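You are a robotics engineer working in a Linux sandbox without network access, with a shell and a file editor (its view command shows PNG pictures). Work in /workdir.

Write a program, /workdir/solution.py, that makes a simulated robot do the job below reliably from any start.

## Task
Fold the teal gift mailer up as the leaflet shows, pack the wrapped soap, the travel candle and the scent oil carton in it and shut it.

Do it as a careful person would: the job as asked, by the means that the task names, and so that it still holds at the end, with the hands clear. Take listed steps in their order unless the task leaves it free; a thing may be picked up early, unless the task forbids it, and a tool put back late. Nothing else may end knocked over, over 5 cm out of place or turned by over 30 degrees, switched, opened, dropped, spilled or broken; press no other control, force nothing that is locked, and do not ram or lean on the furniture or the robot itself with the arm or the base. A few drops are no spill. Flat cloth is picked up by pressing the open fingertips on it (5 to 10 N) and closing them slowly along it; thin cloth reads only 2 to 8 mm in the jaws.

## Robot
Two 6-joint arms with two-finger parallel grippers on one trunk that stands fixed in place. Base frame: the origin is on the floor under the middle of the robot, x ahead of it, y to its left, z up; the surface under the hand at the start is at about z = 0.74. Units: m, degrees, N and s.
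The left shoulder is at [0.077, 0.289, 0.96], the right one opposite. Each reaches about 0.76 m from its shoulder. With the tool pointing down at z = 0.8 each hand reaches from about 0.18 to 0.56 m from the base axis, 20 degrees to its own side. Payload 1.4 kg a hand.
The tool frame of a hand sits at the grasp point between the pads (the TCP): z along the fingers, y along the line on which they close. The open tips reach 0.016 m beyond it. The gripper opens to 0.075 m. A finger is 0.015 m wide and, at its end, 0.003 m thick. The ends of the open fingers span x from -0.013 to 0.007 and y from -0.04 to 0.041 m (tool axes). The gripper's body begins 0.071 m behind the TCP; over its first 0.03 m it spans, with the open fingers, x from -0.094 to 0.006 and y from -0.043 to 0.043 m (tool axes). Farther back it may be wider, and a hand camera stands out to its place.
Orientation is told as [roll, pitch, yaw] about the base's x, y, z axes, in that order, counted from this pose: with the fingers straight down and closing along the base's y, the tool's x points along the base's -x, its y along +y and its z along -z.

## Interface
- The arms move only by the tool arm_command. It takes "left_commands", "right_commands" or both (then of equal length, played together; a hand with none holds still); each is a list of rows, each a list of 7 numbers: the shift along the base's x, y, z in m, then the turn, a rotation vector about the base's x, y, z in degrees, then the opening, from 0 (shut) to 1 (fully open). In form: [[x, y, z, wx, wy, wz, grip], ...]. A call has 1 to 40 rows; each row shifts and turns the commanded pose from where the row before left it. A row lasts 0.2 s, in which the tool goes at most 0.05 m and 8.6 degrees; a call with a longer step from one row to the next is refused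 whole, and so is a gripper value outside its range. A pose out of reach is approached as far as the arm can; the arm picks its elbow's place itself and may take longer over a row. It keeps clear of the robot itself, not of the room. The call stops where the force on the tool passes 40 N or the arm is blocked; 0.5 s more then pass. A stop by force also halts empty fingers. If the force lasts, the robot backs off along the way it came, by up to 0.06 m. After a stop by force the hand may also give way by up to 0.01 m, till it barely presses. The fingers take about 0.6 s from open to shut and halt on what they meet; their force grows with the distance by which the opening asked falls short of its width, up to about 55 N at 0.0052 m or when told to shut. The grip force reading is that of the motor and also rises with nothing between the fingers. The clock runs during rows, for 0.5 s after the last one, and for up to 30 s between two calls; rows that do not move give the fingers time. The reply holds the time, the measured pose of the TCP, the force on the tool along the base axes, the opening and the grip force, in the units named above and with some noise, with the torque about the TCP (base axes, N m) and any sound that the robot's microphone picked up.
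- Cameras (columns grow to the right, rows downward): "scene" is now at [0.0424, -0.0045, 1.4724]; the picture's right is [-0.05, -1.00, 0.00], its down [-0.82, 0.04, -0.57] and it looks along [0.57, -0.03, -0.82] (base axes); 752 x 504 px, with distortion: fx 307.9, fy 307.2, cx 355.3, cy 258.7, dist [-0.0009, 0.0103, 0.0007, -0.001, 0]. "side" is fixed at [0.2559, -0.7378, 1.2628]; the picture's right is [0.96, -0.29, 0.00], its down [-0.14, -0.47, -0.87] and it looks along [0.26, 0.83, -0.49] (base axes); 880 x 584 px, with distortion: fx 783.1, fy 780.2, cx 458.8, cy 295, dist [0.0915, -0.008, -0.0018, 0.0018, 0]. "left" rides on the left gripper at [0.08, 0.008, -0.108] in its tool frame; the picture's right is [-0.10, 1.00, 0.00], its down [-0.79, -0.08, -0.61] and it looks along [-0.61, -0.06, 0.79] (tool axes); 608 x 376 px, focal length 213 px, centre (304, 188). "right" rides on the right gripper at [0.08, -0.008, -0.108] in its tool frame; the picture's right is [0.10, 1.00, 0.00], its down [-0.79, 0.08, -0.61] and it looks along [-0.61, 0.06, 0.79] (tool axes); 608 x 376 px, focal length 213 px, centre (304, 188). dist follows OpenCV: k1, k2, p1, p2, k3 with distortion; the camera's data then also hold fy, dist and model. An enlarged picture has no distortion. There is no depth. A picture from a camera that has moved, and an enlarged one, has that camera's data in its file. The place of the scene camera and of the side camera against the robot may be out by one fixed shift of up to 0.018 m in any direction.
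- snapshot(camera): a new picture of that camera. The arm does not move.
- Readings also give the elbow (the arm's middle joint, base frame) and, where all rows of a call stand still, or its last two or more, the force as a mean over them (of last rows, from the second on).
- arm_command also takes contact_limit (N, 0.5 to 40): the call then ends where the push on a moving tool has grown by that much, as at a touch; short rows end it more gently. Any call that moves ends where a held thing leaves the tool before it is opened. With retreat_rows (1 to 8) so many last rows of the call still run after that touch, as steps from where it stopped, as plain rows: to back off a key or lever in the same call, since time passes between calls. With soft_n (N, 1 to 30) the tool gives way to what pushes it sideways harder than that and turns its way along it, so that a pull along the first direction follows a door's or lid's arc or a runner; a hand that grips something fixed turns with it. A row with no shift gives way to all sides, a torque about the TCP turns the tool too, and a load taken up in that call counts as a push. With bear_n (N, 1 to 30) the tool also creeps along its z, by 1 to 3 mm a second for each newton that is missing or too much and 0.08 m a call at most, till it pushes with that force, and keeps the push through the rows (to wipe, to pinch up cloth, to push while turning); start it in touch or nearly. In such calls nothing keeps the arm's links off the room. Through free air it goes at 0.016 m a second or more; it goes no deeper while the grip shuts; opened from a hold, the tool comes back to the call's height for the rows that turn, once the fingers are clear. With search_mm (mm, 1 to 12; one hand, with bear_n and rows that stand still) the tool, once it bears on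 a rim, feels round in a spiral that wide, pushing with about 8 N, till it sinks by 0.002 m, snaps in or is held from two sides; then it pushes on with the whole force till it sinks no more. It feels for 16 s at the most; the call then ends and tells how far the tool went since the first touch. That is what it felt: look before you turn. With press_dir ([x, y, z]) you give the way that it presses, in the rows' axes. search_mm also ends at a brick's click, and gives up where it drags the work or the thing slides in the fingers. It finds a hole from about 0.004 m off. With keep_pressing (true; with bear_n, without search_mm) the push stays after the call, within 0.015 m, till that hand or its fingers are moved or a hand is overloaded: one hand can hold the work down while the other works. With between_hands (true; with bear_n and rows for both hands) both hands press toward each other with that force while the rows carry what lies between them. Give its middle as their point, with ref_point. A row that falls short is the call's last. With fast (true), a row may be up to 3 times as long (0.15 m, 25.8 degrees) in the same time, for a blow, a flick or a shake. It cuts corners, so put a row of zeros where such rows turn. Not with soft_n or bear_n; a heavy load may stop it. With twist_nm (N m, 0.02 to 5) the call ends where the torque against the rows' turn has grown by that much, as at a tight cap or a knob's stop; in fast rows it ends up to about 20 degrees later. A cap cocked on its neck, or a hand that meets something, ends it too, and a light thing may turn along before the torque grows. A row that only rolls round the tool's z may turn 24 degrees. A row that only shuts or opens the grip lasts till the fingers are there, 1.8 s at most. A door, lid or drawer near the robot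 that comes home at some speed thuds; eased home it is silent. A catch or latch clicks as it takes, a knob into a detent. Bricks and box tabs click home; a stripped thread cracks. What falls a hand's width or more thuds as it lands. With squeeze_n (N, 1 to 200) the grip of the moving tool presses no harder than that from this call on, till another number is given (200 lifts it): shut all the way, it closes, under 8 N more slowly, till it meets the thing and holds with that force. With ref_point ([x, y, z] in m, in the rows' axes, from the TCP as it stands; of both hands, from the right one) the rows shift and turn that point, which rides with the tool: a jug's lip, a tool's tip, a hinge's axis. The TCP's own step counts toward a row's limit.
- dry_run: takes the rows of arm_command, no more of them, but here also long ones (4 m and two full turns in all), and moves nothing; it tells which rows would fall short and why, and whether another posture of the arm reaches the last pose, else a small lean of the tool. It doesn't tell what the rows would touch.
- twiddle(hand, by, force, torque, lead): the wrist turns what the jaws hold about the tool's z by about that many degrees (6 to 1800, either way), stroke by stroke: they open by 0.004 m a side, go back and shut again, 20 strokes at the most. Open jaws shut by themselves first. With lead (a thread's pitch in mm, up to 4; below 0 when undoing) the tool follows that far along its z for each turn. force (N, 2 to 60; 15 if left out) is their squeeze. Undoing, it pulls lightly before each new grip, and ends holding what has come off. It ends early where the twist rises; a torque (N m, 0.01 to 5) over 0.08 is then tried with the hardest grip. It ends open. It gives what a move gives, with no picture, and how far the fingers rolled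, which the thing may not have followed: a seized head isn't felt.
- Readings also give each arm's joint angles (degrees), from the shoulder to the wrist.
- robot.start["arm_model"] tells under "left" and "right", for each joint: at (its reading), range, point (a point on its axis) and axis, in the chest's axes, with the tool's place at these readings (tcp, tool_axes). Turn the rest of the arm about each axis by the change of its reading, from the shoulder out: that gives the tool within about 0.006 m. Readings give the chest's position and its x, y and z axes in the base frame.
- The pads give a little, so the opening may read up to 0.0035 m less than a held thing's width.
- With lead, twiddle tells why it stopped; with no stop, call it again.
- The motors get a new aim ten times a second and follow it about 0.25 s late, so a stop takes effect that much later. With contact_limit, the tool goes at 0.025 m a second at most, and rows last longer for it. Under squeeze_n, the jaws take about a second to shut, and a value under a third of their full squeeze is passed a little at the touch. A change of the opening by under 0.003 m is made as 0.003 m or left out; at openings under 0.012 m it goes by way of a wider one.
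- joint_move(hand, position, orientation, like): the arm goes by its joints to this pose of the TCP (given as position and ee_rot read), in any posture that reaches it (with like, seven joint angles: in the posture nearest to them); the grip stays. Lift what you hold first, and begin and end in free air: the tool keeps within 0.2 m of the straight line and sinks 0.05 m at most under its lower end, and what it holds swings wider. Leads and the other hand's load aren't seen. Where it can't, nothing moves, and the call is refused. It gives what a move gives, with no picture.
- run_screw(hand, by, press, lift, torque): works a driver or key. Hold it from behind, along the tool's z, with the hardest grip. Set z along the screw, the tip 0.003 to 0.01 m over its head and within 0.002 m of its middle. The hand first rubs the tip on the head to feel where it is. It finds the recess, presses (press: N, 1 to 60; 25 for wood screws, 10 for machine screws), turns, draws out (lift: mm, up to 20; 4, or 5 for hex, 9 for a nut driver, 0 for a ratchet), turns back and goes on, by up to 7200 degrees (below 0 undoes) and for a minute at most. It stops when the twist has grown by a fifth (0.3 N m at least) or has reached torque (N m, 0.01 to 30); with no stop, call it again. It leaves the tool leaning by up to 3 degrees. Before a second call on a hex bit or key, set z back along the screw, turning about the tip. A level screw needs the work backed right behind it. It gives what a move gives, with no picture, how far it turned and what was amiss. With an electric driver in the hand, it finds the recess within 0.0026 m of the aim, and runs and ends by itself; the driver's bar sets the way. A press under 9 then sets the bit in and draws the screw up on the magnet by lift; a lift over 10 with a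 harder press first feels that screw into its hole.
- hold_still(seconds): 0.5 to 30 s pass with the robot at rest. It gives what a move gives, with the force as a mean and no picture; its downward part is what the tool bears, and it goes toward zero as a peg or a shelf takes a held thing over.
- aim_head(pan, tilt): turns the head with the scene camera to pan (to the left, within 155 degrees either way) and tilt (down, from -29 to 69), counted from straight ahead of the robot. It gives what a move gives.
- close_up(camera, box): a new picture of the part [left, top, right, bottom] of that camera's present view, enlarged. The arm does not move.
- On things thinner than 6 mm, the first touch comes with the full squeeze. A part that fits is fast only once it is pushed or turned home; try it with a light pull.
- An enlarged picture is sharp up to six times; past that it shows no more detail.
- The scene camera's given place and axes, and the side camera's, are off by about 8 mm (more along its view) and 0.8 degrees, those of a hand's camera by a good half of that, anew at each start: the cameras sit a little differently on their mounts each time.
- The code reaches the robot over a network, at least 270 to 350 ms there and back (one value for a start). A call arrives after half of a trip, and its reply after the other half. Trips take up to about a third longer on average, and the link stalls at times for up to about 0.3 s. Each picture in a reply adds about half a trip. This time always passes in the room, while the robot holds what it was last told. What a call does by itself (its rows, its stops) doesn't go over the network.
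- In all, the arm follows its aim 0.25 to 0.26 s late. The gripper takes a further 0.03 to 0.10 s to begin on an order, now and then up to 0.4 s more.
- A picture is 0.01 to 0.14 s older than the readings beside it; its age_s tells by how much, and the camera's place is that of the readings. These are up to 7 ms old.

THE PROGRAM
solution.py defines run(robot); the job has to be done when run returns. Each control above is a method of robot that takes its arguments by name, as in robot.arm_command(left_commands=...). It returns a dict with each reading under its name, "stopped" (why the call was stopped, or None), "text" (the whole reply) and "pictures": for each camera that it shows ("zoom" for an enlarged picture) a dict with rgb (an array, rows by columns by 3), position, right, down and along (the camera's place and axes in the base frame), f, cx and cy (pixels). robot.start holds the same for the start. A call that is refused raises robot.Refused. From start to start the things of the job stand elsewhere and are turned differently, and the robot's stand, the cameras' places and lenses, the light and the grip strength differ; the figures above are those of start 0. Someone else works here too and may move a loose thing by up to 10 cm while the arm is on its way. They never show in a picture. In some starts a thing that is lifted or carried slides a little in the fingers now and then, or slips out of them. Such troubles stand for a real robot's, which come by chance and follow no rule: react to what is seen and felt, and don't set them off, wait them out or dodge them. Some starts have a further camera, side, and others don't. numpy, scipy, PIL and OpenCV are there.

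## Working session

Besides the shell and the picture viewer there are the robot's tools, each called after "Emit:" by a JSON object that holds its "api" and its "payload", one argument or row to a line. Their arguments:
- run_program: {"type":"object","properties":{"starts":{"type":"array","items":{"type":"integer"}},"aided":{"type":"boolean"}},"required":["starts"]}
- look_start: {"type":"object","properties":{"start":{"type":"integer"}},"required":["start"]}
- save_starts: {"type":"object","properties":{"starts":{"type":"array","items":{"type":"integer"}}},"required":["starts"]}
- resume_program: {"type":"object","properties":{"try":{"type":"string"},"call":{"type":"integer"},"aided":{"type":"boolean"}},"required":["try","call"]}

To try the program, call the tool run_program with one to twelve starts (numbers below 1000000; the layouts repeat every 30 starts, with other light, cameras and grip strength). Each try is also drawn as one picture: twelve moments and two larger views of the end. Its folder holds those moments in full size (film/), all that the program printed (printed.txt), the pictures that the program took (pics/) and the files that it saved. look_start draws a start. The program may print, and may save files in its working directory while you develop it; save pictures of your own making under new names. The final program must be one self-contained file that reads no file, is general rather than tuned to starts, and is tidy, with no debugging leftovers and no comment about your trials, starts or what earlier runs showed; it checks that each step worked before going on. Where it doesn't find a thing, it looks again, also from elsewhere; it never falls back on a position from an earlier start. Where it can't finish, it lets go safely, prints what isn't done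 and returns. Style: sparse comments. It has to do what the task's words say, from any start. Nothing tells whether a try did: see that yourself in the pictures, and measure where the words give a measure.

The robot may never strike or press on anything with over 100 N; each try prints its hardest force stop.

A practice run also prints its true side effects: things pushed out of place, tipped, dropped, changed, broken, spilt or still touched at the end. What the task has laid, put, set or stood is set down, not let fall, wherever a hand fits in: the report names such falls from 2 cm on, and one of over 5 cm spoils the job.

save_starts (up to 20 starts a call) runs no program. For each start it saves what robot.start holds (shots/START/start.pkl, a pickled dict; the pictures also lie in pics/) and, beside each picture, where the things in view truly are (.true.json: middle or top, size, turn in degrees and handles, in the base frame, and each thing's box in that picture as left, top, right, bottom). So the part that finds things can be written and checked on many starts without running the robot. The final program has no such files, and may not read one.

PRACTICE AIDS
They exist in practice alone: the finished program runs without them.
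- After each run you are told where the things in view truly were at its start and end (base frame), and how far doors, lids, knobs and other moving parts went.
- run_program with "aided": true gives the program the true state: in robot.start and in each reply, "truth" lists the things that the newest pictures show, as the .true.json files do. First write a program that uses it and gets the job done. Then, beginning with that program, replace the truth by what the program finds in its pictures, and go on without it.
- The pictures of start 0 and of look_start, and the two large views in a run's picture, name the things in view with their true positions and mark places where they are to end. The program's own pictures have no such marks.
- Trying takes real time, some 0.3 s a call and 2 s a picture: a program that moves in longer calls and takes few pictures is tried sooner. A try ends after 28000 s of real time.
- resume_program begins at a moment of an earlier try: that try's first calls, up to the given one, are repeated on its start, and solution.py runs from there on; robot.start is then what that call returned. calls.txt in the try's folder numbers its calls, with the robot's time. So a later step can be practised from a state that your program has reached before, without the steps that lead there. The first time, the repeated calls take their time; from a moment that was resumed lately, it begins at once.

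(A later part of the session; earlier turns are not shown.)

```bash
cd /workdir && cat src/k.py && cat src/f.py
```

```text
# ---------------------------------------------------------------- the job

# Places that suit the arms: y, then x and heading.
FOLDING_PLACES = [(90, 413, 5), (150, 415, 7), (200, 408, 11), (240, 397, 14), (280, 388, 18)]
LAST_WALL_PLACES = [(90, 424, 2), (200, 424, 5)]
PACKING_PLACES = [(40, 415, 0), (200, 420, 4)]


class Job(Closer):
    def folding_steps(self):
        m, angles = self.mailer, self.mailer.angles
        for side in (RIGHT, LEFT):
            if m.stands(side) and self.tabs[side] < 2:
                yield 2, None, self.seat_side, side
        todo = [side for side in (RIGHT, LEFT) if not m.stands(side)]
        if not todo:
            # The first wall only goes right home once the second holds the box square.
            yield 1, None, self.seat_side, RIGHT
            return
        places = FOLDING_PLACES if RIGHT in todo else LAST_WALL_PLACES
        slack = 8 if len(todo) == 2 and angles['back'] > 25 else 1.5
        if (len(todo) == 1 or angles['outer', RIGHT] < 20) and self.route(places, self.room, slack):
            yield 4, None, self.slide, places, self.room
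        for side in todo[::-1]:
            if m.rolled(side) < (6 if side in self.pried else 22):
                yield 6, 'a side wall does not come up', self.pry_side, side
        if angles['front'] < (17 if angles['back'] < 25 else 13):
            yield 5, 'the front wall does not come up', self.pry_front
        if angles['back'] < 25:
            yield 4, 'the back wall does not come up', self.raise_back
        for name, fold in (('front', self.fold_front), ('back', self.fold_back)):
            # An ear that is folded in meets the base, and keeps its wall from being creased further.
            if angles[name] < 68 and max(angles[name + ' ear', side] for side in SIDES) < 35:
                yield 4, f'the {name} wall does not stay up', fold
        for side in todo:
            least = min(angles['front ear', side], angles['back ear', side])
            if least < 82 and angles['outer', side] < 20:
                most, fault = (2, None) if least > 70 else (5, 'an ear does not stay in')
                yield most, fault, self.fold_ears, side
            if min(angles['front'], angles['back']) < 81 and side == RIGHT:
                yield 2, None, self.square_walls
            yield 5, 'a side wall does not lock', self.roll_side, side

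    def packing_steps(self):
        if self.route(PACKING_PLACES, 45):
            yield 2, None, self.slide, PACKING_PLACES, 45
        self.find_goods()
        shoulder = self.hands.arms[RIGHT].points[0]
        for good in sorted(self.goods, key=lambda g: (not g.round, np.linalg.norm(g.foot - shoulder))):
            if not self.packed(good):
                yield 7, f'the {good.name} is not in the box', self.pack, good

    def closing_steps(self):
        angles = self.mailer.angles
        if angles['lid'] > 15:
            self.look_at_lid()
        if angles['lid'] < 12 and self.route(PACKING_PLACES, 45, slack=5):
            yield 3, None, self.slide, PACKING_PLACES, 45
        if angles['tuck'] < 55 and angles['lid'] + angles['tuck'] < 95:
            yield 3, None, self.fold_tuck
        if angles['lid'] < 23:
            for side in (RIGHT, LEFT):
                if angles['wing', side] < 86 or side in self.catching:
                    yield 5, 'a wing does not stay in' if angles['wing', side] < 75 else None, self.fold_wing, side
            yield 4, None, self.crease_lid
        if angles['lid'] < 61:
            yield 5, 'the lid does not shut', self.tuck_in
        if angles['lid'] < 80 or not self.lid_down:
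            yield 3, 'the lid does not stay shut', self.press_lid

    def slide(self, ideal, room):
        route = self.route(ideal, room)
        say('   route', route[0], route[-1], len(route))  # dev
        if any(map(self.mailer.stands, SIDES)):
            self.slide_box(route)
        else:
            self.slide_blank(route)

    def work(self, steps):
        """Do the first step that is wanted and has tries left, look, and go on till none is wanted.
        A step is its number of tries, what is wrong if they fail (None if it can be left), and what to call."""
        tries = Counter()
        for _ in range(80):
            before, self.untouched = self.mailer.folded({}), True
            try:
                for most, fault, action, *args in steps():
                    key = action.__name__, repr(args)
                    if tries[key] < most:
                        break
                    if fault:
                        raise GiveUp(fault)
                else:
                    return
                tries[key] += 1
                dev_step(self, key, tries[key])  # dev
                action(*args)
                self.park(*SIDES)
            except Halted as why:
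                say('   HALTED', why)  # dev
                self.get_clear()
            self.look(before)
        raise GiveUp('the work does not get on')


def run(robot):
    robot = Counted(robot)  # dev
    job = Job(robot)
    left = [('folded', job.folding_steps), ('packed', job.packing_steps), ('shut', job.closing_steps)]
    try:
        job.calibrate()
        job.look(job.mailer)
        while left:
            job.work(left[0][1])
            left.pop(0)
        print('The mailer is folded, packed and shut.')
    except Exception as why:
        job.get_clear()
        print(f"Not done: the mailer is not {', not '.join(name for name, _ in left)} ({why}).")
    dev_end(job)  # dev
# ---------------------------------------------------------------- looking and moving about

# Where a hand looks at the blank from: along its reach, across it, height; lean back, lean aside, roll.
LOOKOUTS = [(-40, 0, 170, 10, 0, 0), (-60, 60, 110, 35, 25, 50), (20, 40, 70, 10, 35, -70),
            (-110, 0, 80, 42, 0, 0), (-20, -50, 90, 25, -30, -60), (-60, -40, 100, 15, -25, 75),
            (0, 0, 130, 20, 10, 30), (-70, 20, 120, 25, -10, -30)]


def posture(back=0.0, aside=0.0, roll=0.0):
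    """Tool axes for a hand that leans toward -X and toward +Y, with its jaws turned from Y by roll."""
    along = -unit([-np.tan(np.radians(back)), np.tan(np.radians(aside)), 1])
    across = unit(np.cross(turn(EZ, roll) @ EY, along))
    return np.c_[across, np.cross(along, across), along]


def slant(side, toward, rise):
    """Tool axes for a low hand that comes from its side, swung toward -X and raised over the table."""
    return turn(EZ, side * toward) @ posture(0, side * (90 - rise))


class Station:
    """The robot at its table: both hands, the head's camera and what is known of the mailer."""

    def __init__(self, robot):
        self.robot, self.hands = robot, Hands(robot)
        self.mailer = self.scene = self.table = self.last_look = None
        self.tabs, self.wall = {s: 0 for s in SIDES}, None  # the clicks of each side wall, and the one in hand
        self.head_turn, self.head_shift = np.eye(3), np.zeros(3)

    def home(self, side):
        return Way((250, 460 if side == LEFT else -420, 920), DOWN)

    def park(self, *sides):
        ways = {s: Way(*self.hands.pose(s), self.hands.gaps[s]) for s in sides}
        self.hands.move({s: [way.but(max(0, TABLE + 120 - way.tip[2]) * EZ), self.home(s).but(gap=way.gap)]
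                         for s, way in ways.items()}, step=45)

    def withdraw(self, side, back=60):
        """Let go, back the hand out along its fingers and raise it."""
        hands = self.hands
        way = Way(*hands.pose(side), hands.gaps[side])
        if hands.gap(side) > 1.5:
            hands.move({side: way}, step=15)
            way.gap = max(way.gap, hands.gap(side) + 14)
        out = way.but(-back * way.rot[:, 2] + (60 - back) * EZ, gap=way.gap and max(way.gap, 60))
        hands.move({side: [way] * 3 + [out, out.but(max(0, TABLE + 100 - out.tip[2]) * EZ)]}, step=25, squeeze_n=200)

    def get_clear(self):
        self.hands.carrying = False
        waiting = sorted(SIDES, key=lambda s: -self.hands.tip(s)[2])
        for back in (60, 60, 25, 0, 0, -20, 0, 0):
            side = waiting.pop(0)
            try:
                if self.hands.tip(side)[2] < TABLE + 150:
                    self.withdraw(side, back)
                self.park(side)
            except Halted:
                waiting.append(side)
            if not waiting:
                return

    def corrected(self, picture):
        view = View(picture)
        view.rot, view.eye = self.head_turn @ view.rot, view.eye + self.head_shift
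        return view

    def close_up(self, box):
        view = self.corrected(self.robot.close_up(camera='scene', box=box)['pictures']['zoom'])
        view.box = box
        return view

    def hand_view(self, side):
        hands = self.hands
        picture = hands.note(self.robot.snapshot(camera=NAME[side]))['pictures'][NAME[side]]
        sighting = Sighting(picture, hands.joints(side), hands.reading(side), hands.gap(side))
        sighting.view.rot, sighting.view.eye = sighting.expected(hands.arms[side])
        return sighting.view

    def enlarge(self, points, border=30):
        """A close-up from the head's camera that takes in these points."""
        pixels, size = self.scene.project(np.array(points)), self.scene.size
        middle = (pixels.max(0) + pixels.min(0)) / 2
        half = size * np.clip(((np.ptp(pixels, axis=0) / 2 + border * self.scene.f / 800) / size).max(), 0.085, 0.5)
        middle = np.clip(middle, half, size - half)
        return self.close_up([int(v) for v in np.r_[middle - half, middle + half]])

    def picture_of(self, mailer, border=30):
        return self.enlarge(np.vstack(mailer.corners()), border)

    def survey(self):
        """Find the flat blank and set the head's camera right by it."""
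        for pan in (6, 30, -20):
            self.hands.note(self.robot.aim_head(pan=pan, tilt=60))
            self.head_turn, self.head_shift = np.eye(3), np.zeros(3)
            self.scene = View(self.robot.snapshot(camera='scene')['pictures']['scene'])
            mailer, score = find_mailer(self.scene, Mailer((400, 100, 0)), range(-180, 180, 4), 450)
            if score < 0.6:
                continue
            view = self.picture_of(mailer)
            rot, eye = view.rot, view.eye
            fit_edges(mailer, view, [20, 12, 8, 6], place=(20, 20, 5))
            share, count = fit_edges(mailer, view, [8, 5, 3, 2, 2], camera=(1, 10))
            if share > 0.7 and count > 200:
                self.mailer, self.head_turn, self.head_shift = mailer, view.rot @ rot.T, view.eye - eye
                self.table = Table(self.overview(), mailer)
                return
        raise GiveUp('the flat mailer was not found')

    def lookout(self, side, spec, gap):
        arm, (along, across, height, back, aside, roll) = self.hands.arms[side], spec
        out = self.mailer.at(20, 0, 0) - arm.points[0]
        facing = turn(EZ, np.degrees(np.arctan2(out[1], out[0])))
        rot, distance = facing @ posture(back, side * aside, side * roll), np.hypot(*out[:2]) + along
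        for _ in range(12):
            tip = vec(*arm.points[0][:2], TABLE) + facing @ vec(distance, side * across, height)
            if arm.margin(Way(tip, rot)) > 5:
                return Way(tip, rot, gap)
            distance += 25 * np.sign(430 - distance)
        return None

    def calibrate_arm(self, side):
        """Learn how the arm truly stands from its own camera's pictures of the blank."""
        hands, arm, sightings = self.hands, self.hands.arms[side], []
        for i, spec in enumerate(LOOKOUTS):
            way = self.lookout(side, spec, 0.0 if i % 2 else FULL_GAP)
            if way is None or len(sightings) >= 6:
                continue
            hands.move({side: way}, step=45, rest=3)
            picture = hands.note(self.robot.snapshot(camera=NAME[side]))['pictures'][NAME[side]]
            hands.trim(side)
            sighting = Sighting(picture, hands.joints(side), hands.reading(side), hands.gap(side))
            if locate_camera(arm, sighting, self.mailer, rough=len(sightings) < 2):
                sightings.append(sighting)
                fit_arm(arm, sightings)
        self.park(side)
        fingertips = find_fingertips(arm, sightings)
        misfits = fit_arm(arm, sightings, fingertips)
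        say('calibrated', side, np.round(misfits, 1), len(fingertips), arm.offsets, arm.shift, arm.lens_shift)  # dev
        return len(fingertips) > 0 and sum(m < 5 for m in misfits) >= 5

    def calibrate(self):
        for _ in range(4):
            try:
                self.park(*SIDES)
                self.survey()
                if all(map(self.calibrate_arm, SIDES)) and fit_edges(
                        self.mailer, self.picture_of(self.mailer), [2], place=(0.1, 0.1, 0.1))[0] > 0.7:
                    return
            except Halted as why:
                say('   HALTED', why)  # dev
                self.get_clear()
        raise GiveUp('the arms could not be calibrated')

    def overview(self):
        self.scene = self.corrected(self.robot.snapshot(camera='scene')['pictures']['scene'])
        return self.scene

    def look(self, before):
        """With the hands out of the way, see where the mailer is and how it is folded now."""
        m, wall, self.wall = self.mailer, self.wall, None
        done = [s for s in SIDES if m.stands(s) and s != wall]
        fixed = [(name, s) for s in done for name in (*ROLL, 'front ear', 'back ear')]
        fixed += ['base'] + ['front', 'back'] * (len(done) == 2)
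        fixed += [('wing', s) for s in SIDES if m.angles['lid'] > 25]
        for attempt in range(4):
            shut = ['lid', 'tuck'] if m.angles['lid'] > 60 and attempt == 0 else []
            creases = [name for name in PANELS if name not in fixed + shut]
            view = self.enlarge(np.vstack(m.corners() + Mailer(m.place, before.angles).corners()), 40)
            dev_keep(self, view, m, before, creases)  # dev
            m = read_creases(m, view, creases)
            share, count = fit_edges(m, view, [2], place=(0.1, 0.1, 0.1))
            dev_seen(self, m, view, share, count)  # dev
            if share > (0.3 if attempt > 1 else 0.45) and count > 50:
                if wall:
                    self.tabs[wall] = self.hands.clicks if m.stands(wall) else 0
                    m.angles.update(locked(wall) if m.stands(wall) else {})
                self.mailer, self.last_look = m, view
                return
            m = find_mailer(self.overview(), before if attempt % 2 else self.mailer, range(-60, 61, 3), 170)[0]
        raise GiveUp('the mailer is not to be seen')

    def attend(self, side):
        """Count clicks for this side wall, and have the next look tell whether it stands."""
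        self.wall, self.hands.clicks = side, self.tabs[side]

    def confirm(self):
        """Make sure that no card has turned up where there was none at the last look."""
        view = self.close_up(self.last_look.box)
        scale = view.f / np.linalg.norm(self.mailer.at(0, 0, 0) - view.eye)
        leaning = [self.mailer.folded({'back': self.mailer.angles['back'] + a}) for a in (-10, 0, 10)]
        known = np.max([self.last_look.teal] + [silhouette(m, view) for m in leaning], 0).astype('uint8')
        known = cv2.dilate(known, np.ones((int(8 * scale),) * 2))
        fresh = cv2.morphologyEx((view.teal > known).astype('uint8'), cv2.MORPH_OPEN, np.ones((3, 3)))
        if fresh.sum() > 100 * scale ** 2: say('   confirm', fresh.sum() / scale ** 2)  # dev
        if fresh.sum() > 900 * scale ** 2:
            raise Halted('the mailer has moved')
```

```bash
cd /workdir && cat src/dev.py && cat mk.sh fin.sh && ls && ls runs | grep -E "start(19|49|79|109|139|169|199|229|259)$"
```

```text
# ======== dev harness
import pickle, os, glob, time
np.set_printoptions(suppress=True, precision=1, linewidth=220)
def say(*a): print(*[round(float(x),1) if isinstance(x,(float,np.floating)) else x for x in a])
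class Counted:
    def __init__(s,robot,n=0): s._r=robot; s.start=robot.start; s.Refused=robot.Refused; s.n=n; s.truth={t['name']:t for t in robot.start.get('truth',[])}; s.clock=0; s.last={}
    def __getattr__(s,k):
        f=getattr(s._r,k)
        def g(**kw):
            s.n+=1; r=f(**kw); s.clock=r.get('clock',s.clock); s.last=r
            s.truth.update({t['name']:t for t in r.get('truth',[])})
            odd=[f'{a}: {v}'[:200] for a,v in r.items() if a not in ('stopped','text','clock','chest position','chest axes','head pan, tilt','truth','pictures') and not a.startswith(('left_','right_')) and 'joints allow' not in a and 'stops so far' not in a and not a.startswith('stopped')]
            pass
            if (odd or r.get('stopped')) and k not in('dry_run','snapshot','close_up'): print('  !',s.n,k,r.get('stopped'),odd)
            return r
        return g
def plain(o): return {k:v for k,v in vars(o).items() if k not in('robot','hands','arms','scene','mailer','rgb','teal','card','colours','table','goods','last_look')}
def ck(j,name):
    st={k:v for k,v in j.hands.state.items() if k!='pictures'}
    pickle.dump(dict(n=j.robot.n,job=plain(j),hands={**plain(j.hands),'state':st,'goals':{s:vars(w) for s,w in j.hands.goals.items()}},arms={s:plain(a) for s,a in j.hands.arms.items()},scene=plain(j.scene),mailer=plain(j.mailer),table=plain(j.table),goods=[plain(g) for g in getattr(j,'goods',[])],truth=j.robot.truth),open(f'ck_{name}.pkl','wb'))
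    print(f'== {name} call {j.robot.n} t={j.robot.clock:.0f}')
def new(cls,d): o=cls.__new__(cls); vars(o).update(d); return o
def pick_ck(robot,cks):
    def t(c):
        tr,name=c.split(':'); n=pickle.load(open(f'/workdir/runs/{tr}/ck_{name}.pkl','rb'))['n']
        return abs([float(l.split()[1]) for l in open(f'/workdir/runs/{tr}/calls.txt') if l.split()[0]==str(n)][0]-robot.start['clock'])
    return min(cks.split(),key=t).split(':')
def resume(robot,cls,tr,name):
    d=pickle.load(open(f'/workdir/runs/{tr}/ck_{name}.pkl','rb')); r=Counted(robot,d['n']); r.truth={**d['truth'],**r.truth}
    j=new(cls,d['job']); j.robot=r; j.hands=new(Hands,d['hands']); j.hands.robot=r; vars(j.hands).setdefault('goals',{}); j.hands.arms={s:new(Arm,a) for s,a in d['arms'].items()}
    for a in j.hands.arms.values(): a.limits=np.maximum(a.range.T+[[2],[-2]],vec(-180,-180,STRAIGHT_ELBOW,-180,-180,-180))
    j.hands.goals={s:new(Way,w) for s,w in j.hands.goals.items()}
    vars(j).setdefault('tabs',{1:0,-1:0}); vars(j).setdefault('pried',set()); vars(j).setdefault('wall',None); j.scene=new(View,d['scene']); j.mailer=new(Mailer,d['mailer'])
    if 'table' in d: j.table=new(Table,d['table'])
    if d.get('goods'): j.goods=[new(Good,g) for g in d['goods']]
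    return j
TN={'front':'front wall','back':'back wall','lid':'lid','tuck':'tuck flap'}
for _s in SIDES:
    for _a,_b in (('front ear','front ear'),('back ear','back ear'),('outer','outer wall'),('top','wall top'),('inner','inner wall'),('wing','lid wing')): TN[_a,_s]=NAME[_s]+' '+_b
def short(n): return n if isinstance(n,str) else NAME[n[1]][0].upper()+''.join(w[:2] for w in n[0].split())
def true_angles(j): return {k:j.robot.truth['teal gift mailer '+v]['now'] for k,v in TN.items() if 'teal gift mailer '+v in j.robot.truth}
def true_place(j):
    m=j.robot.truth['teal gift mailer']; return vec(1e3*m['centre'][0],1e3*m['centre'][1],m['yaw']+90)
def fmt(a): return ' '.join(f'{short(k)}={v:.0f}' for k,v in a.items() if abs(v)>1.6)
from scipy.spatial import cKDTree
def hand_cloud(gap):
    P=[]
    for s in np.r_[0:30:3,30:82:5]:
        x0=np.interp(s,[0,47,70],[-8,-48,-94]); y1=np.interp(s,[0,26,69],[2.2,7,24.5])
        for x in np.linspace(x0,6.5,max(3,int((6.5-x0)/5))):
            for y in (0,y1): P+=[(x,gap/2+y,16-s),(x,-gap/2-y,16-s)]
    for s in (81,98,115):
        for x in np.linspace(-97,7,12):
            for y in np.linspace(-43,43,10): P.append((x,y,16-s))
    for s in range(115,270,12):
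        for a in range(0,360,20): P.append((-44+(30 if s<210 else 42)*cos(a),(30 if s<210 else 42)*sin(a),16-s))
    for k in np.linspace(0,1,8): P+=[(7+70*k,y,16-112-25*k) for y in(-10,10)]
    for x in (72,92,112):
        for y in(-24,0,24):
            for s in(120,140,160): P.append((x,y,16-s))
    return np.array(P)-TIP
def cloud(w): return hand_cloud(w.gap)@w.rot.T+w.tip
def hand_gap(a,b): return cKDTree(cloud(a)).query(cloud(b))[0].min()
def panel_gaps(w,m,below=8,smin=0):
    C=cloud(w); C=C[-(C-w.tip)@w.rot[:,2]>=smin]; out={}
    for n,(R,t) in m.frames().items():
        p=PANELS[n]; L=(C-t)@R; d=np.hypot(np.maximum((L[:,:2]@p.normals.T-p.limits).max(1),0),np.maximum(abs(L[:,2]-CARD/2)-CARD/2,0))
        if d.min()<below: out[short(n)]=(round(float(d.min()),1),int(-(C[d.argmin()]-w.tip)@w.rot[:,2]))
    return out
def now(j,s): return Way(*j.hands.pose(s),j.hands.gap(s))
VERBOSE=[1]; SHOWN={}
def news(j):
    a=true_angles(j); out={k:v for k,v in a.items() if abs(v-SHOWN.get(k,0))>0.8}; SHOWN.update(out)
    return ' '.join(f'{short(k)}={v:.0f}' for k,v in out.items())
def tr(j,tag,*sides,fresh=False):
    if not VERBOSE[0]: return
    m=j.mailer; h=j.hands; hg=hand_gap(*[Way(*h.told[s],h.gaps[s]) for s in SIDES])
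    if fresh and j.robot.truth: j.picture_of(m)
    print(' ',tag,' '.join(f'{NAME[s][0]}:{m.local(h.tip(s)).round()} F{h.force(s)@m.rot}' for s in sides),'|',news(j),'|',true_place(j) if j.robot.truth and fresh else '',f'HANDS {hg:.0f}' if hg<40 else '')
def trace(j,tag,side,way):
    if VERBOSE[0]>1: tr(j,f'{tag} lag {(way.tip-j.hands.tip(side))@j.mailer.rot}',side,fresh=VERBOSE[0]>2)
def true_good(j,g):
    t=j.robot.truth[g.name]; off=j.offset
    g.foot=vec(1e3*t['centre'][0]+off[0],1e3*t['centre'][1]+off[1],1e3*t['foot_top_z'][0]); g.heading=t['yaw']+off[2]
STOP=[None]; CHEAT=[0]; TRIES=[99]
class Stop(Exception): pass
LOUD={}
def dev_step(j,key,n):
    if LOUD: VERBOSE[0]=LOUD.get(key[0],1)
    if n>=TRIES[0]: raise Stop()
    name=key[0]+''.join(c for c in key[1][:24] if c.isalpha() or c=='-')[:8]+str(n)
    if name==STOP[0]: ck(j,name); raise Stop()
    ck(j,name)
def fresh_angles(j):
    seen={t['name'] for t in j.robot.last.get('truth',[])}
    return {k:v for k,v in true_angles(j).items() if 'teal gift mailer '+TN[k] in seen}
def dev_keep(j,view,m,before,creases):
    d=dict(view=plain(view),rgb=view.rgb.astype('uint8'),place=m.place.copy(),prior=dict(m.angles),before=dict(before.angles),creases=creases)
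    if j.robot.truth: d.update(true=true_angles(j),fresh=list(fresh_angles(j)),true_place=true_place(j))
    pickle.dump(d,open(f'look_{j.robot.n:03d}.pkl','wb'))
SEEN={}
def dev_seen(j,m,view,share,count):
    ch={k:v for k,v in m.angles.items() if abs(v-SEEN.get(k,0))>2.5}; SEEN.update(ch)
    out=f'  look {j.robot.n} {m.place} {share:.2f}/{count} '+' '.join(f'{short(k)}={v:.0f}' for k,v in ch.items())
    if j.robot.truth:
        ta=fresh_angles(j); bad={k:v for k,v in ta.items() if abs(v-m.angles[k])>3}
        out+=f' | off {m.place-true_place(j)} '+' '.join(f'{short(k)} {m.angles[k]:.0f}!={v:.0f}' for k,v in bad.items())
        if CHEAT[0]: m.angles.update({k:v for k,v in ta.items() if abs(v-m.angles[k])>CHEAT[0]})
    print(out)
def skeleton(j,s,w):
    a=j.hands.arms[s]; q=a.aim(w)[0]; _,_,J,P=a.true(q); ax=J[3:].T
    seg=[(P[2]+30*EZ,P[3]),(P[3]-25*ax[3],P[3]+25*ax[3]),(P[3],P[4]),(P[4]-40*ax[4],P[4]+25*ax[4]),(P[5],w.tip+w.rot@vec(-42,0,-125))]
    return np.vstack([np.linspace(p,r,10) for p,r in seg])
def arm_gap(j,wl,wr):
    A,B=skeleton(j,LEFT,wl),skeleton(j,RIGHT,wr); D=np.linalg.norm(A[:,None]-B[None],axis=2)-76; i,k=np.unravel_index(D.argmin(),D.shape)
    x=min(cKDTree(A).query(cloud(wr))[0].min(),cKDTree(B).query(cloud(wl))[0].min())-38
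    return f'{D.min():.0f}({i/10:.1f},{k/10:.1f})/{x:.0f}/{hand_gap(wl,wr):.0f}'
def wrist_gaps(j,s,w,m,below=20):
    C=skeleton(j,s,w)[10:40]; out={}
    for n,(R,t) in m.frames().items():
        p=PANELS[n]; L=(C-t)@R; d=np.hypot(np.maximum((L[:,:2]@p.normals.T-p.limits).max(1),0),abs(L[:,2]))-38
        if d.min()<below: out['w'+short(n)]=round(float(d.min()))
    return out
def goods_truth(j): return {n:t for n,t in j.robot.truth.items() if 'mailer ' not in n}
def dev_found(j,v,missing):
    pickle.dump(dict(view=plain(v),rgb=v.rgb.astype('uint8'),truth=goods_truth(j),place=j.mailer.place),open(f'goods_{j.robot.n:03d}.pkl','wb'))
    out=[]
    for g in j.goods:
        if g in missing: out.append('MISSING'); continue
        t=j.robot.truth.get(g.name); o=f'{j.mailer.local(g.foot).round()}/{wrap(g.heading-j.mailer.place[2],180):.0f}'
        if t:
            tm=Mailer(true_place(j)); o+=f" err{(j.mailer.local(g.foot)-tm.local(vec(*(1e3*np.array(t['centre'][:2])),1e3*t['foot_top_z'][0]))).round()}"+(f" TILT{t['tilt']}" if t['tilt']>3 else '')
        out.append(o)
    print('  goods',*out)
def dev_hand(j,g):
    v=j.hand_view(RIGHT)
    pickle.dump(dict(view=plain(v),rgb=v.rgb.astype('uint8'),truth=goods_truth(j),good=plain(g)),open(f'hand_{j.robot.n:03d}.pkl','wb'))
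def dev_film(j):
    try: j.robot.snapshot(camera='side')
    except Exception as e: pass

def dev_end(j):
    if j.mailer is not None: ck(j,'end')
    if j.robot.truth: print('END',fmt(true_angles(j)))
def probe(j,side,way,d):
    h=j.hands; a=h.arms[side]; poses=[h.told[side]]+[a.read(a.aim(w)[1])[:2] for w in [way.but(120*EZ-60*d),way.but(-60*d)]+[way.but(k*d) for k in range(0,60,5)]]
    rows=[[*(difference(p,q)/[1e3,1e3,1e3,1,1,1]).tolist(),float(way.gap/75)] for p,q in zip(poses,poses[1:])]
    print('PROBE',j.robot.dry_run(**{NAME[side]+'_commands':rows})['text'][:300])
def adopt(robot,tr,name,angles):
    j=resume(robot,Job,tr,name); h=j.hands; h.state.update({k:v for k,v in robot.start.items() if k!='pictures'}); h.goals={}
    h.told={s:h.reading(s) for s in SIDES}; h.gaps={s:h.gap(s) for s in SIDES}; h.trims={s:0 for s in SIDES}
    j.mailer=find_mailer(j.overview(),Mailer((420,120,5)).folded(angles),range(-30,31,3),200)[0]; return j
SHUTTING={**locked(LEFT),**locked(RIGHT),('wing',1):92,('wing',-1):92,'lid':42,'tuck':66}
cd /workdir; cat $(ls src/?.py) src/dev.py - > solution.py; python3 -m py_compile solution.py && echo built
cd /workdir; cat src/?.py | grep -v '# dev$' | sed 's/except Halted as why:$/except Halted:/' | python3 -c "
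import sys,re
s=sys.stdin.read(); s=re.sub(r'\n+(# -{20,})',r'\n\n\n\1',s); print(s.rstrip())" > solution.py; python3 -m py_compile solution.py && echo final built; python3 -m pyflakes solution.py 2>/dev/null
__pycache__
an1.py
arm1.py
arm2.py
arm3.py
cam.py
camfit.pkl
cs.py
ed.py
fin.sh
final_100.py
final_105.py
final_106.py
final_v1.py
geo1.py
geo2.py
geo3.py
grid.pkl
gs.py
last.sh
lay.py
lint.py
mk.sh
mock.py
mont.py
off.py
p.sh
pics
pz.py
r.sh
rec.py
rr.sh
runs
s.py
shots
solution.py
src
src_105
src_ctx10
src_ctx11
src_ctx12
src_ctx13
src_ctx14
src_ctx15
src_ctx16
src_ctx17
src_ctx5
src_ctx9
st.py
start0
t1.py
t10.py
t11.py
t12.py
t13.py
t14.py
t15.py
t16.py
t16b.py
t17.py
t18.py
t19.py
t2.py
t20.py
t21.py
t22.py
t23.py
t24.py
t25.py
t26.py
t27.py
t3.py
t30.py
t31.py
t4.py
t5.py
t6.py
t7.py
t8.py
t9.py
t_cal.py
tb.py
tc.py
tc2.py
tg.py
th.py
tips1.py
tl.py
top.py
tr2.py
tst.py
tv.py
tv2.py
tv3.py
tw.py
vl.py
xt.py
099_start199
106_start259
```

```bash
cd /workdir && cat src/d.py && ls runs/106_start259/pics | grep png | tr '\n' ' ' && cat runs/106_start259/pics/299_zoom.json
```

```text
# ---------------------------------------------------------------- pictures

MAP_CORNER, CELL = vec(-300, -700), 4
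RIM = 3.5  # how thick a cut edge of the card looks


class View:
    """A picture with its camera."""

    def __init__(self, picture):
        self.rgb = picture['rgb'].astype('float32')
        self.rot = Rotation.from_matrix(np.c_[picture['right'], picture['down'], picture['along']]).as_matrix()
        self.eye = 1e3 * np.array(picture['position'])
        self.f, self.centre = picture['f'], vec(picture['cx'], picture['cy'])
        self.size = vec(*self.rgb.shape[1::-1])
        red, green, blue = self.colours = cv2.GaussianBlur(self.rgb, (0, 0), 0.8).transpose(2, 0, 1)
        wood = (red > green) & (green > 1.1 * blue) & (red > np.percentile(red, 70))
        # This mix of colours is zero both on the table and on the card's dark cut edges.
        self.card = green - red * (np.median(green[wood] / red[wood]) if wood.sum() > 100 else 0.82)
        shaded = self.card > 0.38 * green + 2
        self.teal = (shaded | ((green + blue) / 2 - red > 0.2 * green + 3)) & (green > 0.8 * blue)

    def tint(self):
        """Red over green, green over blue and brightness: as logarithms, and against those of the table."""
        red, green, blue = self.colours + 2
        tint = np.log(np.stack([red / green, green / blue, green], -1))
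        wood = (red > green) & (green > 1.1 * blue) & (red < 250)
        return tint - np.median(tint[wood & (red >= np.median(red[wood]))], 0) if wood.any() else tint

    def rays(self, pixels):
        """A point on the line of sight of each pixel."""
        return self.eye + np.c_[pixels - self.centre, np.full(len(pixels), self.f)] @ self.rot.T

    def project(self, points):
        seen = (points - self.eye) @ self.rot
        return self.centre + self.f * seen[..., :2] / np.maximum(seen[..., 2:], 1e-3)

    def shows(self, pixels, border=3):
        return ((pixels > border) & (pixels < self.size - 1 - border)).all(-1)

    def from_above(self, image, height=TABLE):
        """An image in this view as a map of a level plane: rows run along x, columns along y."""
        x, y = np.meshgrid(*(np.arange(a, a + 1400, CELL) for a in MAP_CORNER), indexing='ij')
        grid = self.project(np.stack([x, y, np.full(x.shape, height)], -1)).astype('float32')
        return cv2.remap(image.astype('float32'), grid, None, cv2.INTER_LINEAR)

    def onto(self, points, height=TABLE):
        """Where on a level plane these points seem to be."""
        return self.eye + (points - self.eye) * (height - self.eye[2]) / (points[..., 2:] - self.eye[2])


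def filled(polygons, size):
    image = np.zeros(size, 'uint8')
    for corners in polygons:
        cv2.fillPoly(image, [np.round(16 * corners).astype('int32')], 1, shift=4)
    return image


def silhouette(mailer, view):
    return filled([view.project(c) for c in mailer.corners() if ((c - view.eye) @ view.rot[:, 2]).min() > 15],
                  view.teal.shape)


def sample(image, pixels, order=1):
    return map_coordinates(image, [pixels[..., 1], pixels[..., 0]], order=order, mode='nearest')


def first_hits(frames, eye, points):
    """For the rays from the eye through the points: how far along (1 at the point) each panel is met."""
    hits = np.full((len(PANELS), len(points)), np.inf)
    for row, (name, panel) in zip(hits, PANELS.items()):
        rot, shift = frames[name]
        origin, rays = (eye - shift) @ rot, (points - eye) @ rot
        share = (CARD / 2 - origin[2]) / np.where(abs(rays[:, 2]) < 1e-9, 1e-9, rays[:, 2])
        inside = ((origin[:2] + share[:, None] * rays[:, :2]) @ panel.normals.T < panel.limits).all(1)
        row[inside & (share > 0)] = share[inside & (share > 0)]
    return hits


def outline_marks(mailer, view):
    """Points on those panel edges that should show, with the direction off the card in the picture."""
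    frames, order = mailer.frames(), list(PANELS)
    points, outs, faces, cuts, owners = [], [], [], [], []
    for name in mailer.exposed():
        (rot, shift), marks = frames[name], PANELS[name].marks
        middle = marks[:, :3] @ rot.T + shift
        face = np.sign((view.eye - middle) @ rot[:, 2])[:, None] * rot[:, 2]
        points.append(middle + face * CARD / 2)
        outs.append(marks[:, 3:6] @ rot.T)
        faces.append(face)
        cuts.append(marks[:, 6] > 0)
        owners.append(np.full(len(marks), order.index(name)))
    points, outs, faces, cuts, owners = map(np.concatenate, (points, outs, faces, cuts, owners))
    pixels = view.project(points)
    along = view.project(points + 0.1 * np.cross(faces, outs)) - pixels
    normals = along[:, ::-1] * [1, -1] / (np.linalg.norm(along, axis=1)[:, None] + 1e-12)
    spread = ((view.project(points + 0.1 * outs) - pixels) * normals).sum(1) * 10
    normals *= np.sign(spread)[:, None]
    far = points - RIM * faces
    rim = cuts & (((view.project(far) - pixels) * normals).sum(1) > 0.85)
    depth = (points - view.eye) @ view.rot[:, 2]
    hidden = first_hits(frames, view.eye, points)
    hidden[owners, np.arange(len(points))] = np.inf
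    seen = view.shows(pixels) & (depth > 30) & (hidden.min(0) > 1 - 1 / np.maximum(depth, 1))
    aside = normals @ view.rot.T[:2] * np.maximum(2.5, 2 * depth / view.f)[:, None]
    before, beyond, behind = np.isfinite(first_hits(
        frames, view.eye, np.vstack([points - aside, points + aside, far + aside]))).any(0).reshape(3, -1)
    # The card's colour ends at the table, and on both sides of the brown rim of a cut edge.
    near = seen & ((abs(spread) * depth / view.f > 0.12) & (rim | ~beyond) | rim & before)
    behind &= seen & rim
    points, normals = np.vstack([points[near], far[behind]]), np.vstack([normals[near], -normals[behind]])
    return points, view.project(points), normals, np.r_[owners[near], owners[behind]]


def edge_strength(view, pixels, normals, offsets):
    """How sharply the card ends at each offset (in pixels, half a pixel apart) from each mark."""
    steps = np.arange(offsets[0] - 1.5, offsets[-1] + 1.1, 0.5)
    places = pixels[:, None] + steps[:, None] * normals[:, None]
    card = sample(view.card, places)
    return (card[:, 1:-4] - card[:, 5:]) / (abs(card[:, :-5]) + 15) * sample(view.teal, places[:, :-5], 0), card


def match_edges(view, pixels, normals, reach):
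    """For each mark, how far off the card's edge is found, and whether it is found at all."""
    offsets = np.arange(-reach - 0.5, reach + 0.6, 0.5)
    strength, card = edge_strength(view, pixels, normals, offsets)
    drop = (card[:, 1:-4] - card[:, 5:]) * (strength > 0.1)
    best = np.argmax(drop * np.exp(-0.4 * (offsets / reach) ** 2), 1)
    found = (best > 0) & (best < len(offsets) - 1)
    rows, best = np.arange(len(best)), np.clip(best, 1, len(offsets) - 2)
    a, b, c = (drop[rows, best + k] for k in (-1, 0, 1))
    fine = np.clip(0.5 * (a - c) / np.minimum(a - 2 * b + c, -1e-6), -1, 1)
    return offsets[best] + 0.5 * fine, found & (strength[rows, best] > 0.14)


def fit_edges(mailer, view, reaches, camera=None, place=None, creases=None):
    """Draw the model onto the card's edges. The arguments give the leeway of the camera (degrees, mm),
    of the mailer's place and of the creases. Returns the share and the number of marks that fit."""
    creases, order = creases or {}, list(PANELS)
    leeway = np.r_[np.repeat(camera or (), 3), place or (), list(creases.values())]
    moved = np.zeros(len(leeway))
    for reach in reaches:
        points, pixels, normals, owners = outline_marks(mailer, view)
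        if len(points) < 10:
            return 0.0, 0
        misses, found = match_edges(view, pixels, normals, reach)
        seen = (points - view.eye) @ view.rot
        pull = np.c_[normals, -(normals * seen[:, :2]).sum(1) / seen[:, 2]] * view.f / seen[:, 2:] @ view.rot.T
        columns, frames = [], mailer.frames()
        if camera:
            columns += [*-np.radians(np.cross(points - view.eye, pull)).T, *-pull.T]
        if place:
            columns += [*pull.T[:2], np.radians(np.cross(points - mailer.at(0, 0, 0), pull)[:, 2])]
        for name in creases:
            (rot, shift), panel = frames[name], PANELS[name]
            lever = np.cross(points - (rot @ panel.crease + shift), pull) @ rot @ panel.axis
            columns.append(np.radians(lever) * np.isin(owners, [order.index(n) for n in carried_by(name)]))
        jacobian, step = np.array(columns).T, np.zeros(len(leeway))
        prior = (max(0.7, reach / 3) / leeway) ** 2
        for _ in range(5):
            weights = found / (1 + ((misses - jacobian @ step) / max(0.6, reach / 5)) ** 2)
            step = np.linalg.solve(jacobian.T @ (jacobian * weights[:, None]) + np.diag(prior),
                                   jacobian.T @ (weights * misses) - prior * moved)
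        good = found & (abs(misses - jacobian @ step) < 1.2)
        moved += step
        if camera:
            view.rot, view.eye, step = from_rotvec(step[:3]) @ view.rot, view.eye + step[3:6], step[6:]
        if place:
            mailer.place, step = mailer.place + step[:3], step[3:]
        for name, change in zip(creases, step):
            mailer.angles[name] = min(mailer.angles[name] + change, MOST.get(name, 130))
    return good.mean(), int(good.sum())


def agreement(mailer, view):
    """How well the model explains a picture, and which panels have edges that are not where they should be."""
    _, pixels, normals, owners = outline_marks(mailer, view)
    misses, found = match_edges(view, pixels, normals, 2)
    good = found & (abs(misses) < 1.5)
    area = (silhouette(mailer, view) != view.teal).sum() * (np.linalg.norm(mailer.at(0, 0, 0) - view.eye) / view.f) ** 2
    amiss = [name for i, name in enumerate(PANELS) if good[owners == i].sum() < max(
        0.6 * (owners == i).sum(), 5 * (name[0] in ('wing', 'front ear', 'back ear')))]
    return good.sum() - 0.5 * (~good).sum() - area / 40, amiss


def read_creases(mailer, view, creases):
    """Fit the mailer's place and creases to a picture, searching for panels that are not where expected."""
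    def settled(start, reaches, names):
        fit_edges(start, view, reaches, place=(3, 3, 1.5), creases={name: 8 for name in names})
        return start

    def merit(m):
        return agreement(m, view)[0] - sum(min(abs(m.angles[n] - expected[n]), 60) for n in creases) / 10

    expected, shifted = mailer.angles, find_mailer(view, mailer, range(-9, 10, 3), 45)[0]
    mailer = max((settled(m.folded({}), [14, 9, 5, 3, 2], creases) for m in (mailer, shifted)), key=merit)
    for name in creases:
        group = [n for n in carried_by(name) if n in creases]
        if set(agreement(mailer, view)[1]) & set(carried_by(name)):
            starts = [{name: angle} for angle in range(-30 * (len(group) == 1), MOST.get(name, 121), 12)]
            if name[0] == 'outer':
                starts += [{(n, name[1]): k * angle for n, angle in ROLL.items()} for k in np.arange(0, 1.01, 0.1)]
            mailer = max([mailer] + [settled(mailer.folded(s), [14, 7, 3], group) for s in starts], key=merit)
    return settled(mailer, [4, 2, 2], creases)


def read_lid(mailer, view):
    """The angles of lid and tuck flap in a hand's picture from aside."""
    def settled(lid, tuck):
        shape, seen = mailer.folded({'lid': lid, 'tuck': tuck}), copy.copy(view)
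        creases = {'lid': 3, 'tuck': 8} if tuck < 80 else {'lid': 3}
        fit_edges(shape, seen, [10, 8, 5, 3, 2], camera=(0.7, 3), creases=creases)
        return agreement(shape, seen)[0], shape.angles['lid'], shape.angles['tuck']

    starts = [(90, 88), (84, 92), (77, 99), (70, 107)] + [(lid, 60) for lid in range(6, 75, 8)]
    return max(settled(*start) for start in starts)[1:]


def find_mailer(view, mailer, turns, reach):
    """The rough place of the mailer in its present shape, and how well that shape fits there."""
    teal, best = view.from_above(view.teal), (-1, None)
    cells = MAP_CORNER + CELL * (np.indices(np.array(teal.shape) - 160).transpose(1, 2, 0) + 80)
    near = (np.linalg.norm(cells - mailer.place[:2], axis=2) < reach).astype('uint8')
    for change in turns:
        turned = Mailer(mailer.place + change * EZ, mailer.angles)
        outlines = [(view.onto(c) - turned.at(0, 0, 0))[:, 1::-1] / CELL + 80 for c in turned.corners()]
        shape = filled(outlines, (161, 161))
        weights = ((2.0 * shape - cv2.dilate(shape, np.ones((11, 11)))) / shape.sum()).astype('float32')
        _, score, _, (column, row) = cv2.minMaxLoc(cv2.matchTemplate(teal, weights, cv2.TM_CCORR), near)
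        best = max(best, (score, (*cells[row, column], wrap(turned.place[2]))))
    return Mailer(best[1], mailer.angles), best[0]


class Table:
    """Where the table's front edge is, and how much bare table there is around each point."""

    def __init__(self, view, mailer):
        rgb = cv2.GaussianBlur(view.from_above(view.rgb), (0, 0), 0.7) + 1
        own = cv2.dilate(view.from_above(silhouette(mailer, view)), np.ones((5, 5))) > 0.1
        near = cv2.dilate(own.astype('uint8'), np.ones((41, 41))) > 0
        ratio = np.log(rgb / np.median(rgb[near & ~own & (rgb[..., 0] > 1.35 * rgb[..., 2])], 0))
        bare = own | (np.ptp(ratio, axis=2) < 0.22) & (ratio.mean(2) > -0.5)
        bare = cv2.morphologyEx(bare.astype('uint8'), cv2.MORPH_CLOSE, np.ones((3, 3)))
        row, column = ((mailer.place[:2] - MAP_CORNER) / CELL).astype(int)
        edge = row - np.argmax(bare[row::-1, max(0, column - 70):column + 50].mean(1) < 0.45)
        bare[:edge + 7] = 1
        self.edge = MAP_CORNER[0] + CELL * edge
        self.room = CELL * cv2.distanceTransform(bare, cv2.DIST_L2, 5)

    def clearance(self, points):
        return sample(self.room, (points[:, 1::-1] - MAP_CORNER[::-1]) / CELL).min()


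def slide_onto_card(mailer, view, reach=60):
    """Turn a camera that is some degrees out till the model roughly covers the card in its picture."""
    shape = silhouette(mailer, view)
    lit = view.rgb.max(2) > 0.4 * np.percentile(view.rgb, 80)
    evidence = np.pad(np.where(view.teal, 1, -1.0 * lit).astype('float32'), reach)
    spot = cv2.minMaxLoc(cv2.matchTemplate(evidence, shape.astype('float32') - 0.5, cv2.TM_CCORR))[3]
    right, down = np.degrees((vec(*spot) - reach) / view.f)
    view.rot = view.rot @ from_rotvec([down, -right, 0])


def find_fingertip(rgb, pixel, reach=26):
    """The top of the dark finger whose tip is expected near this pixel."""
    left, top = np.round(pixel - reach).astype(int)
    patch = cv2.resize(rgb[top:top + 2 * reach + 12, left:left + 2 * reach].max(2), None, fx=4, fy=4)
    dark = patch < (np.percentile(patch[-40:], 8) + np.median(patch[:40])) / 2
    count, labels, stats, _ = cv2.connectedComponentsWithStats(dark.astype('uint8'))
    if count < 2:
        return None
    rows, columns = np.nonzero(labels == 1 + np.argmax(stats[1:, 4]))
    near = rows < rows.min() + 6
    if rows.min() == 0 or np.ptp(columns[near]) > 40:
        return None
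    return vec(left, top) + (vec(columns[near].mean(), rows.min() - 0.5) + 0.5) / 4 - 0.5


000_left.png 000_right.png 000_scene.png 000_side.png 003_scene.png 004_zoom.png 005_scene.png 007_left.png 010_left.png 013_left.png 015_left.png 018_left.png 021_left.png 025_right.png 027_right.png 030_right.png 032_right.png 035_right.png 038_right.png 040_zoom.png 042_zoom.png 044_zoom.png 048_zoom.png 055_zoom.png 057_zoom.png 065_zoom.png 068_zoom.png 076_zoom.png 078_zoom.png 086_zoom.png 088_zoom.png 096_zoom.png 098_zoom.png 112_zoom.png 115_zoom.png 118_zoom.png 133_zoom.png 136_zoom.png 139_zoom.png 153_zoom.png 155_zoom.png 159_zoom.png 172_zoom.png 174_zoom.png 177_zoom.png 187_zoom.png 189_zoom.png 192_zoom.png 201_zoom.png 204_zoom.png 207_zoom.png 220_zoom.png 222_zoom.png 226_zoom.png 259_zoom.png 269_zoom.png 282_zoom.png 284_zoom.png 291_zoom.png 293_zoom.png 299_zoom.png 302_zoom.png 314_zoom.png 315_scene.png 316_zoom.png 318_zoom.png 330_zoom.png 332_zoom.png 344_zoom.png {"position": [0.0343, 0.0086, 1.4647], "right": [0.1057, -0.9944, 0.0], "down": [-0.8622, -0.0917, -0.4982], "along": [0.4954, 0.0527, -0.8671], "f": 1224.6, "cx": 709.0, "cy": 273.5, "age_s": 0.04}
```

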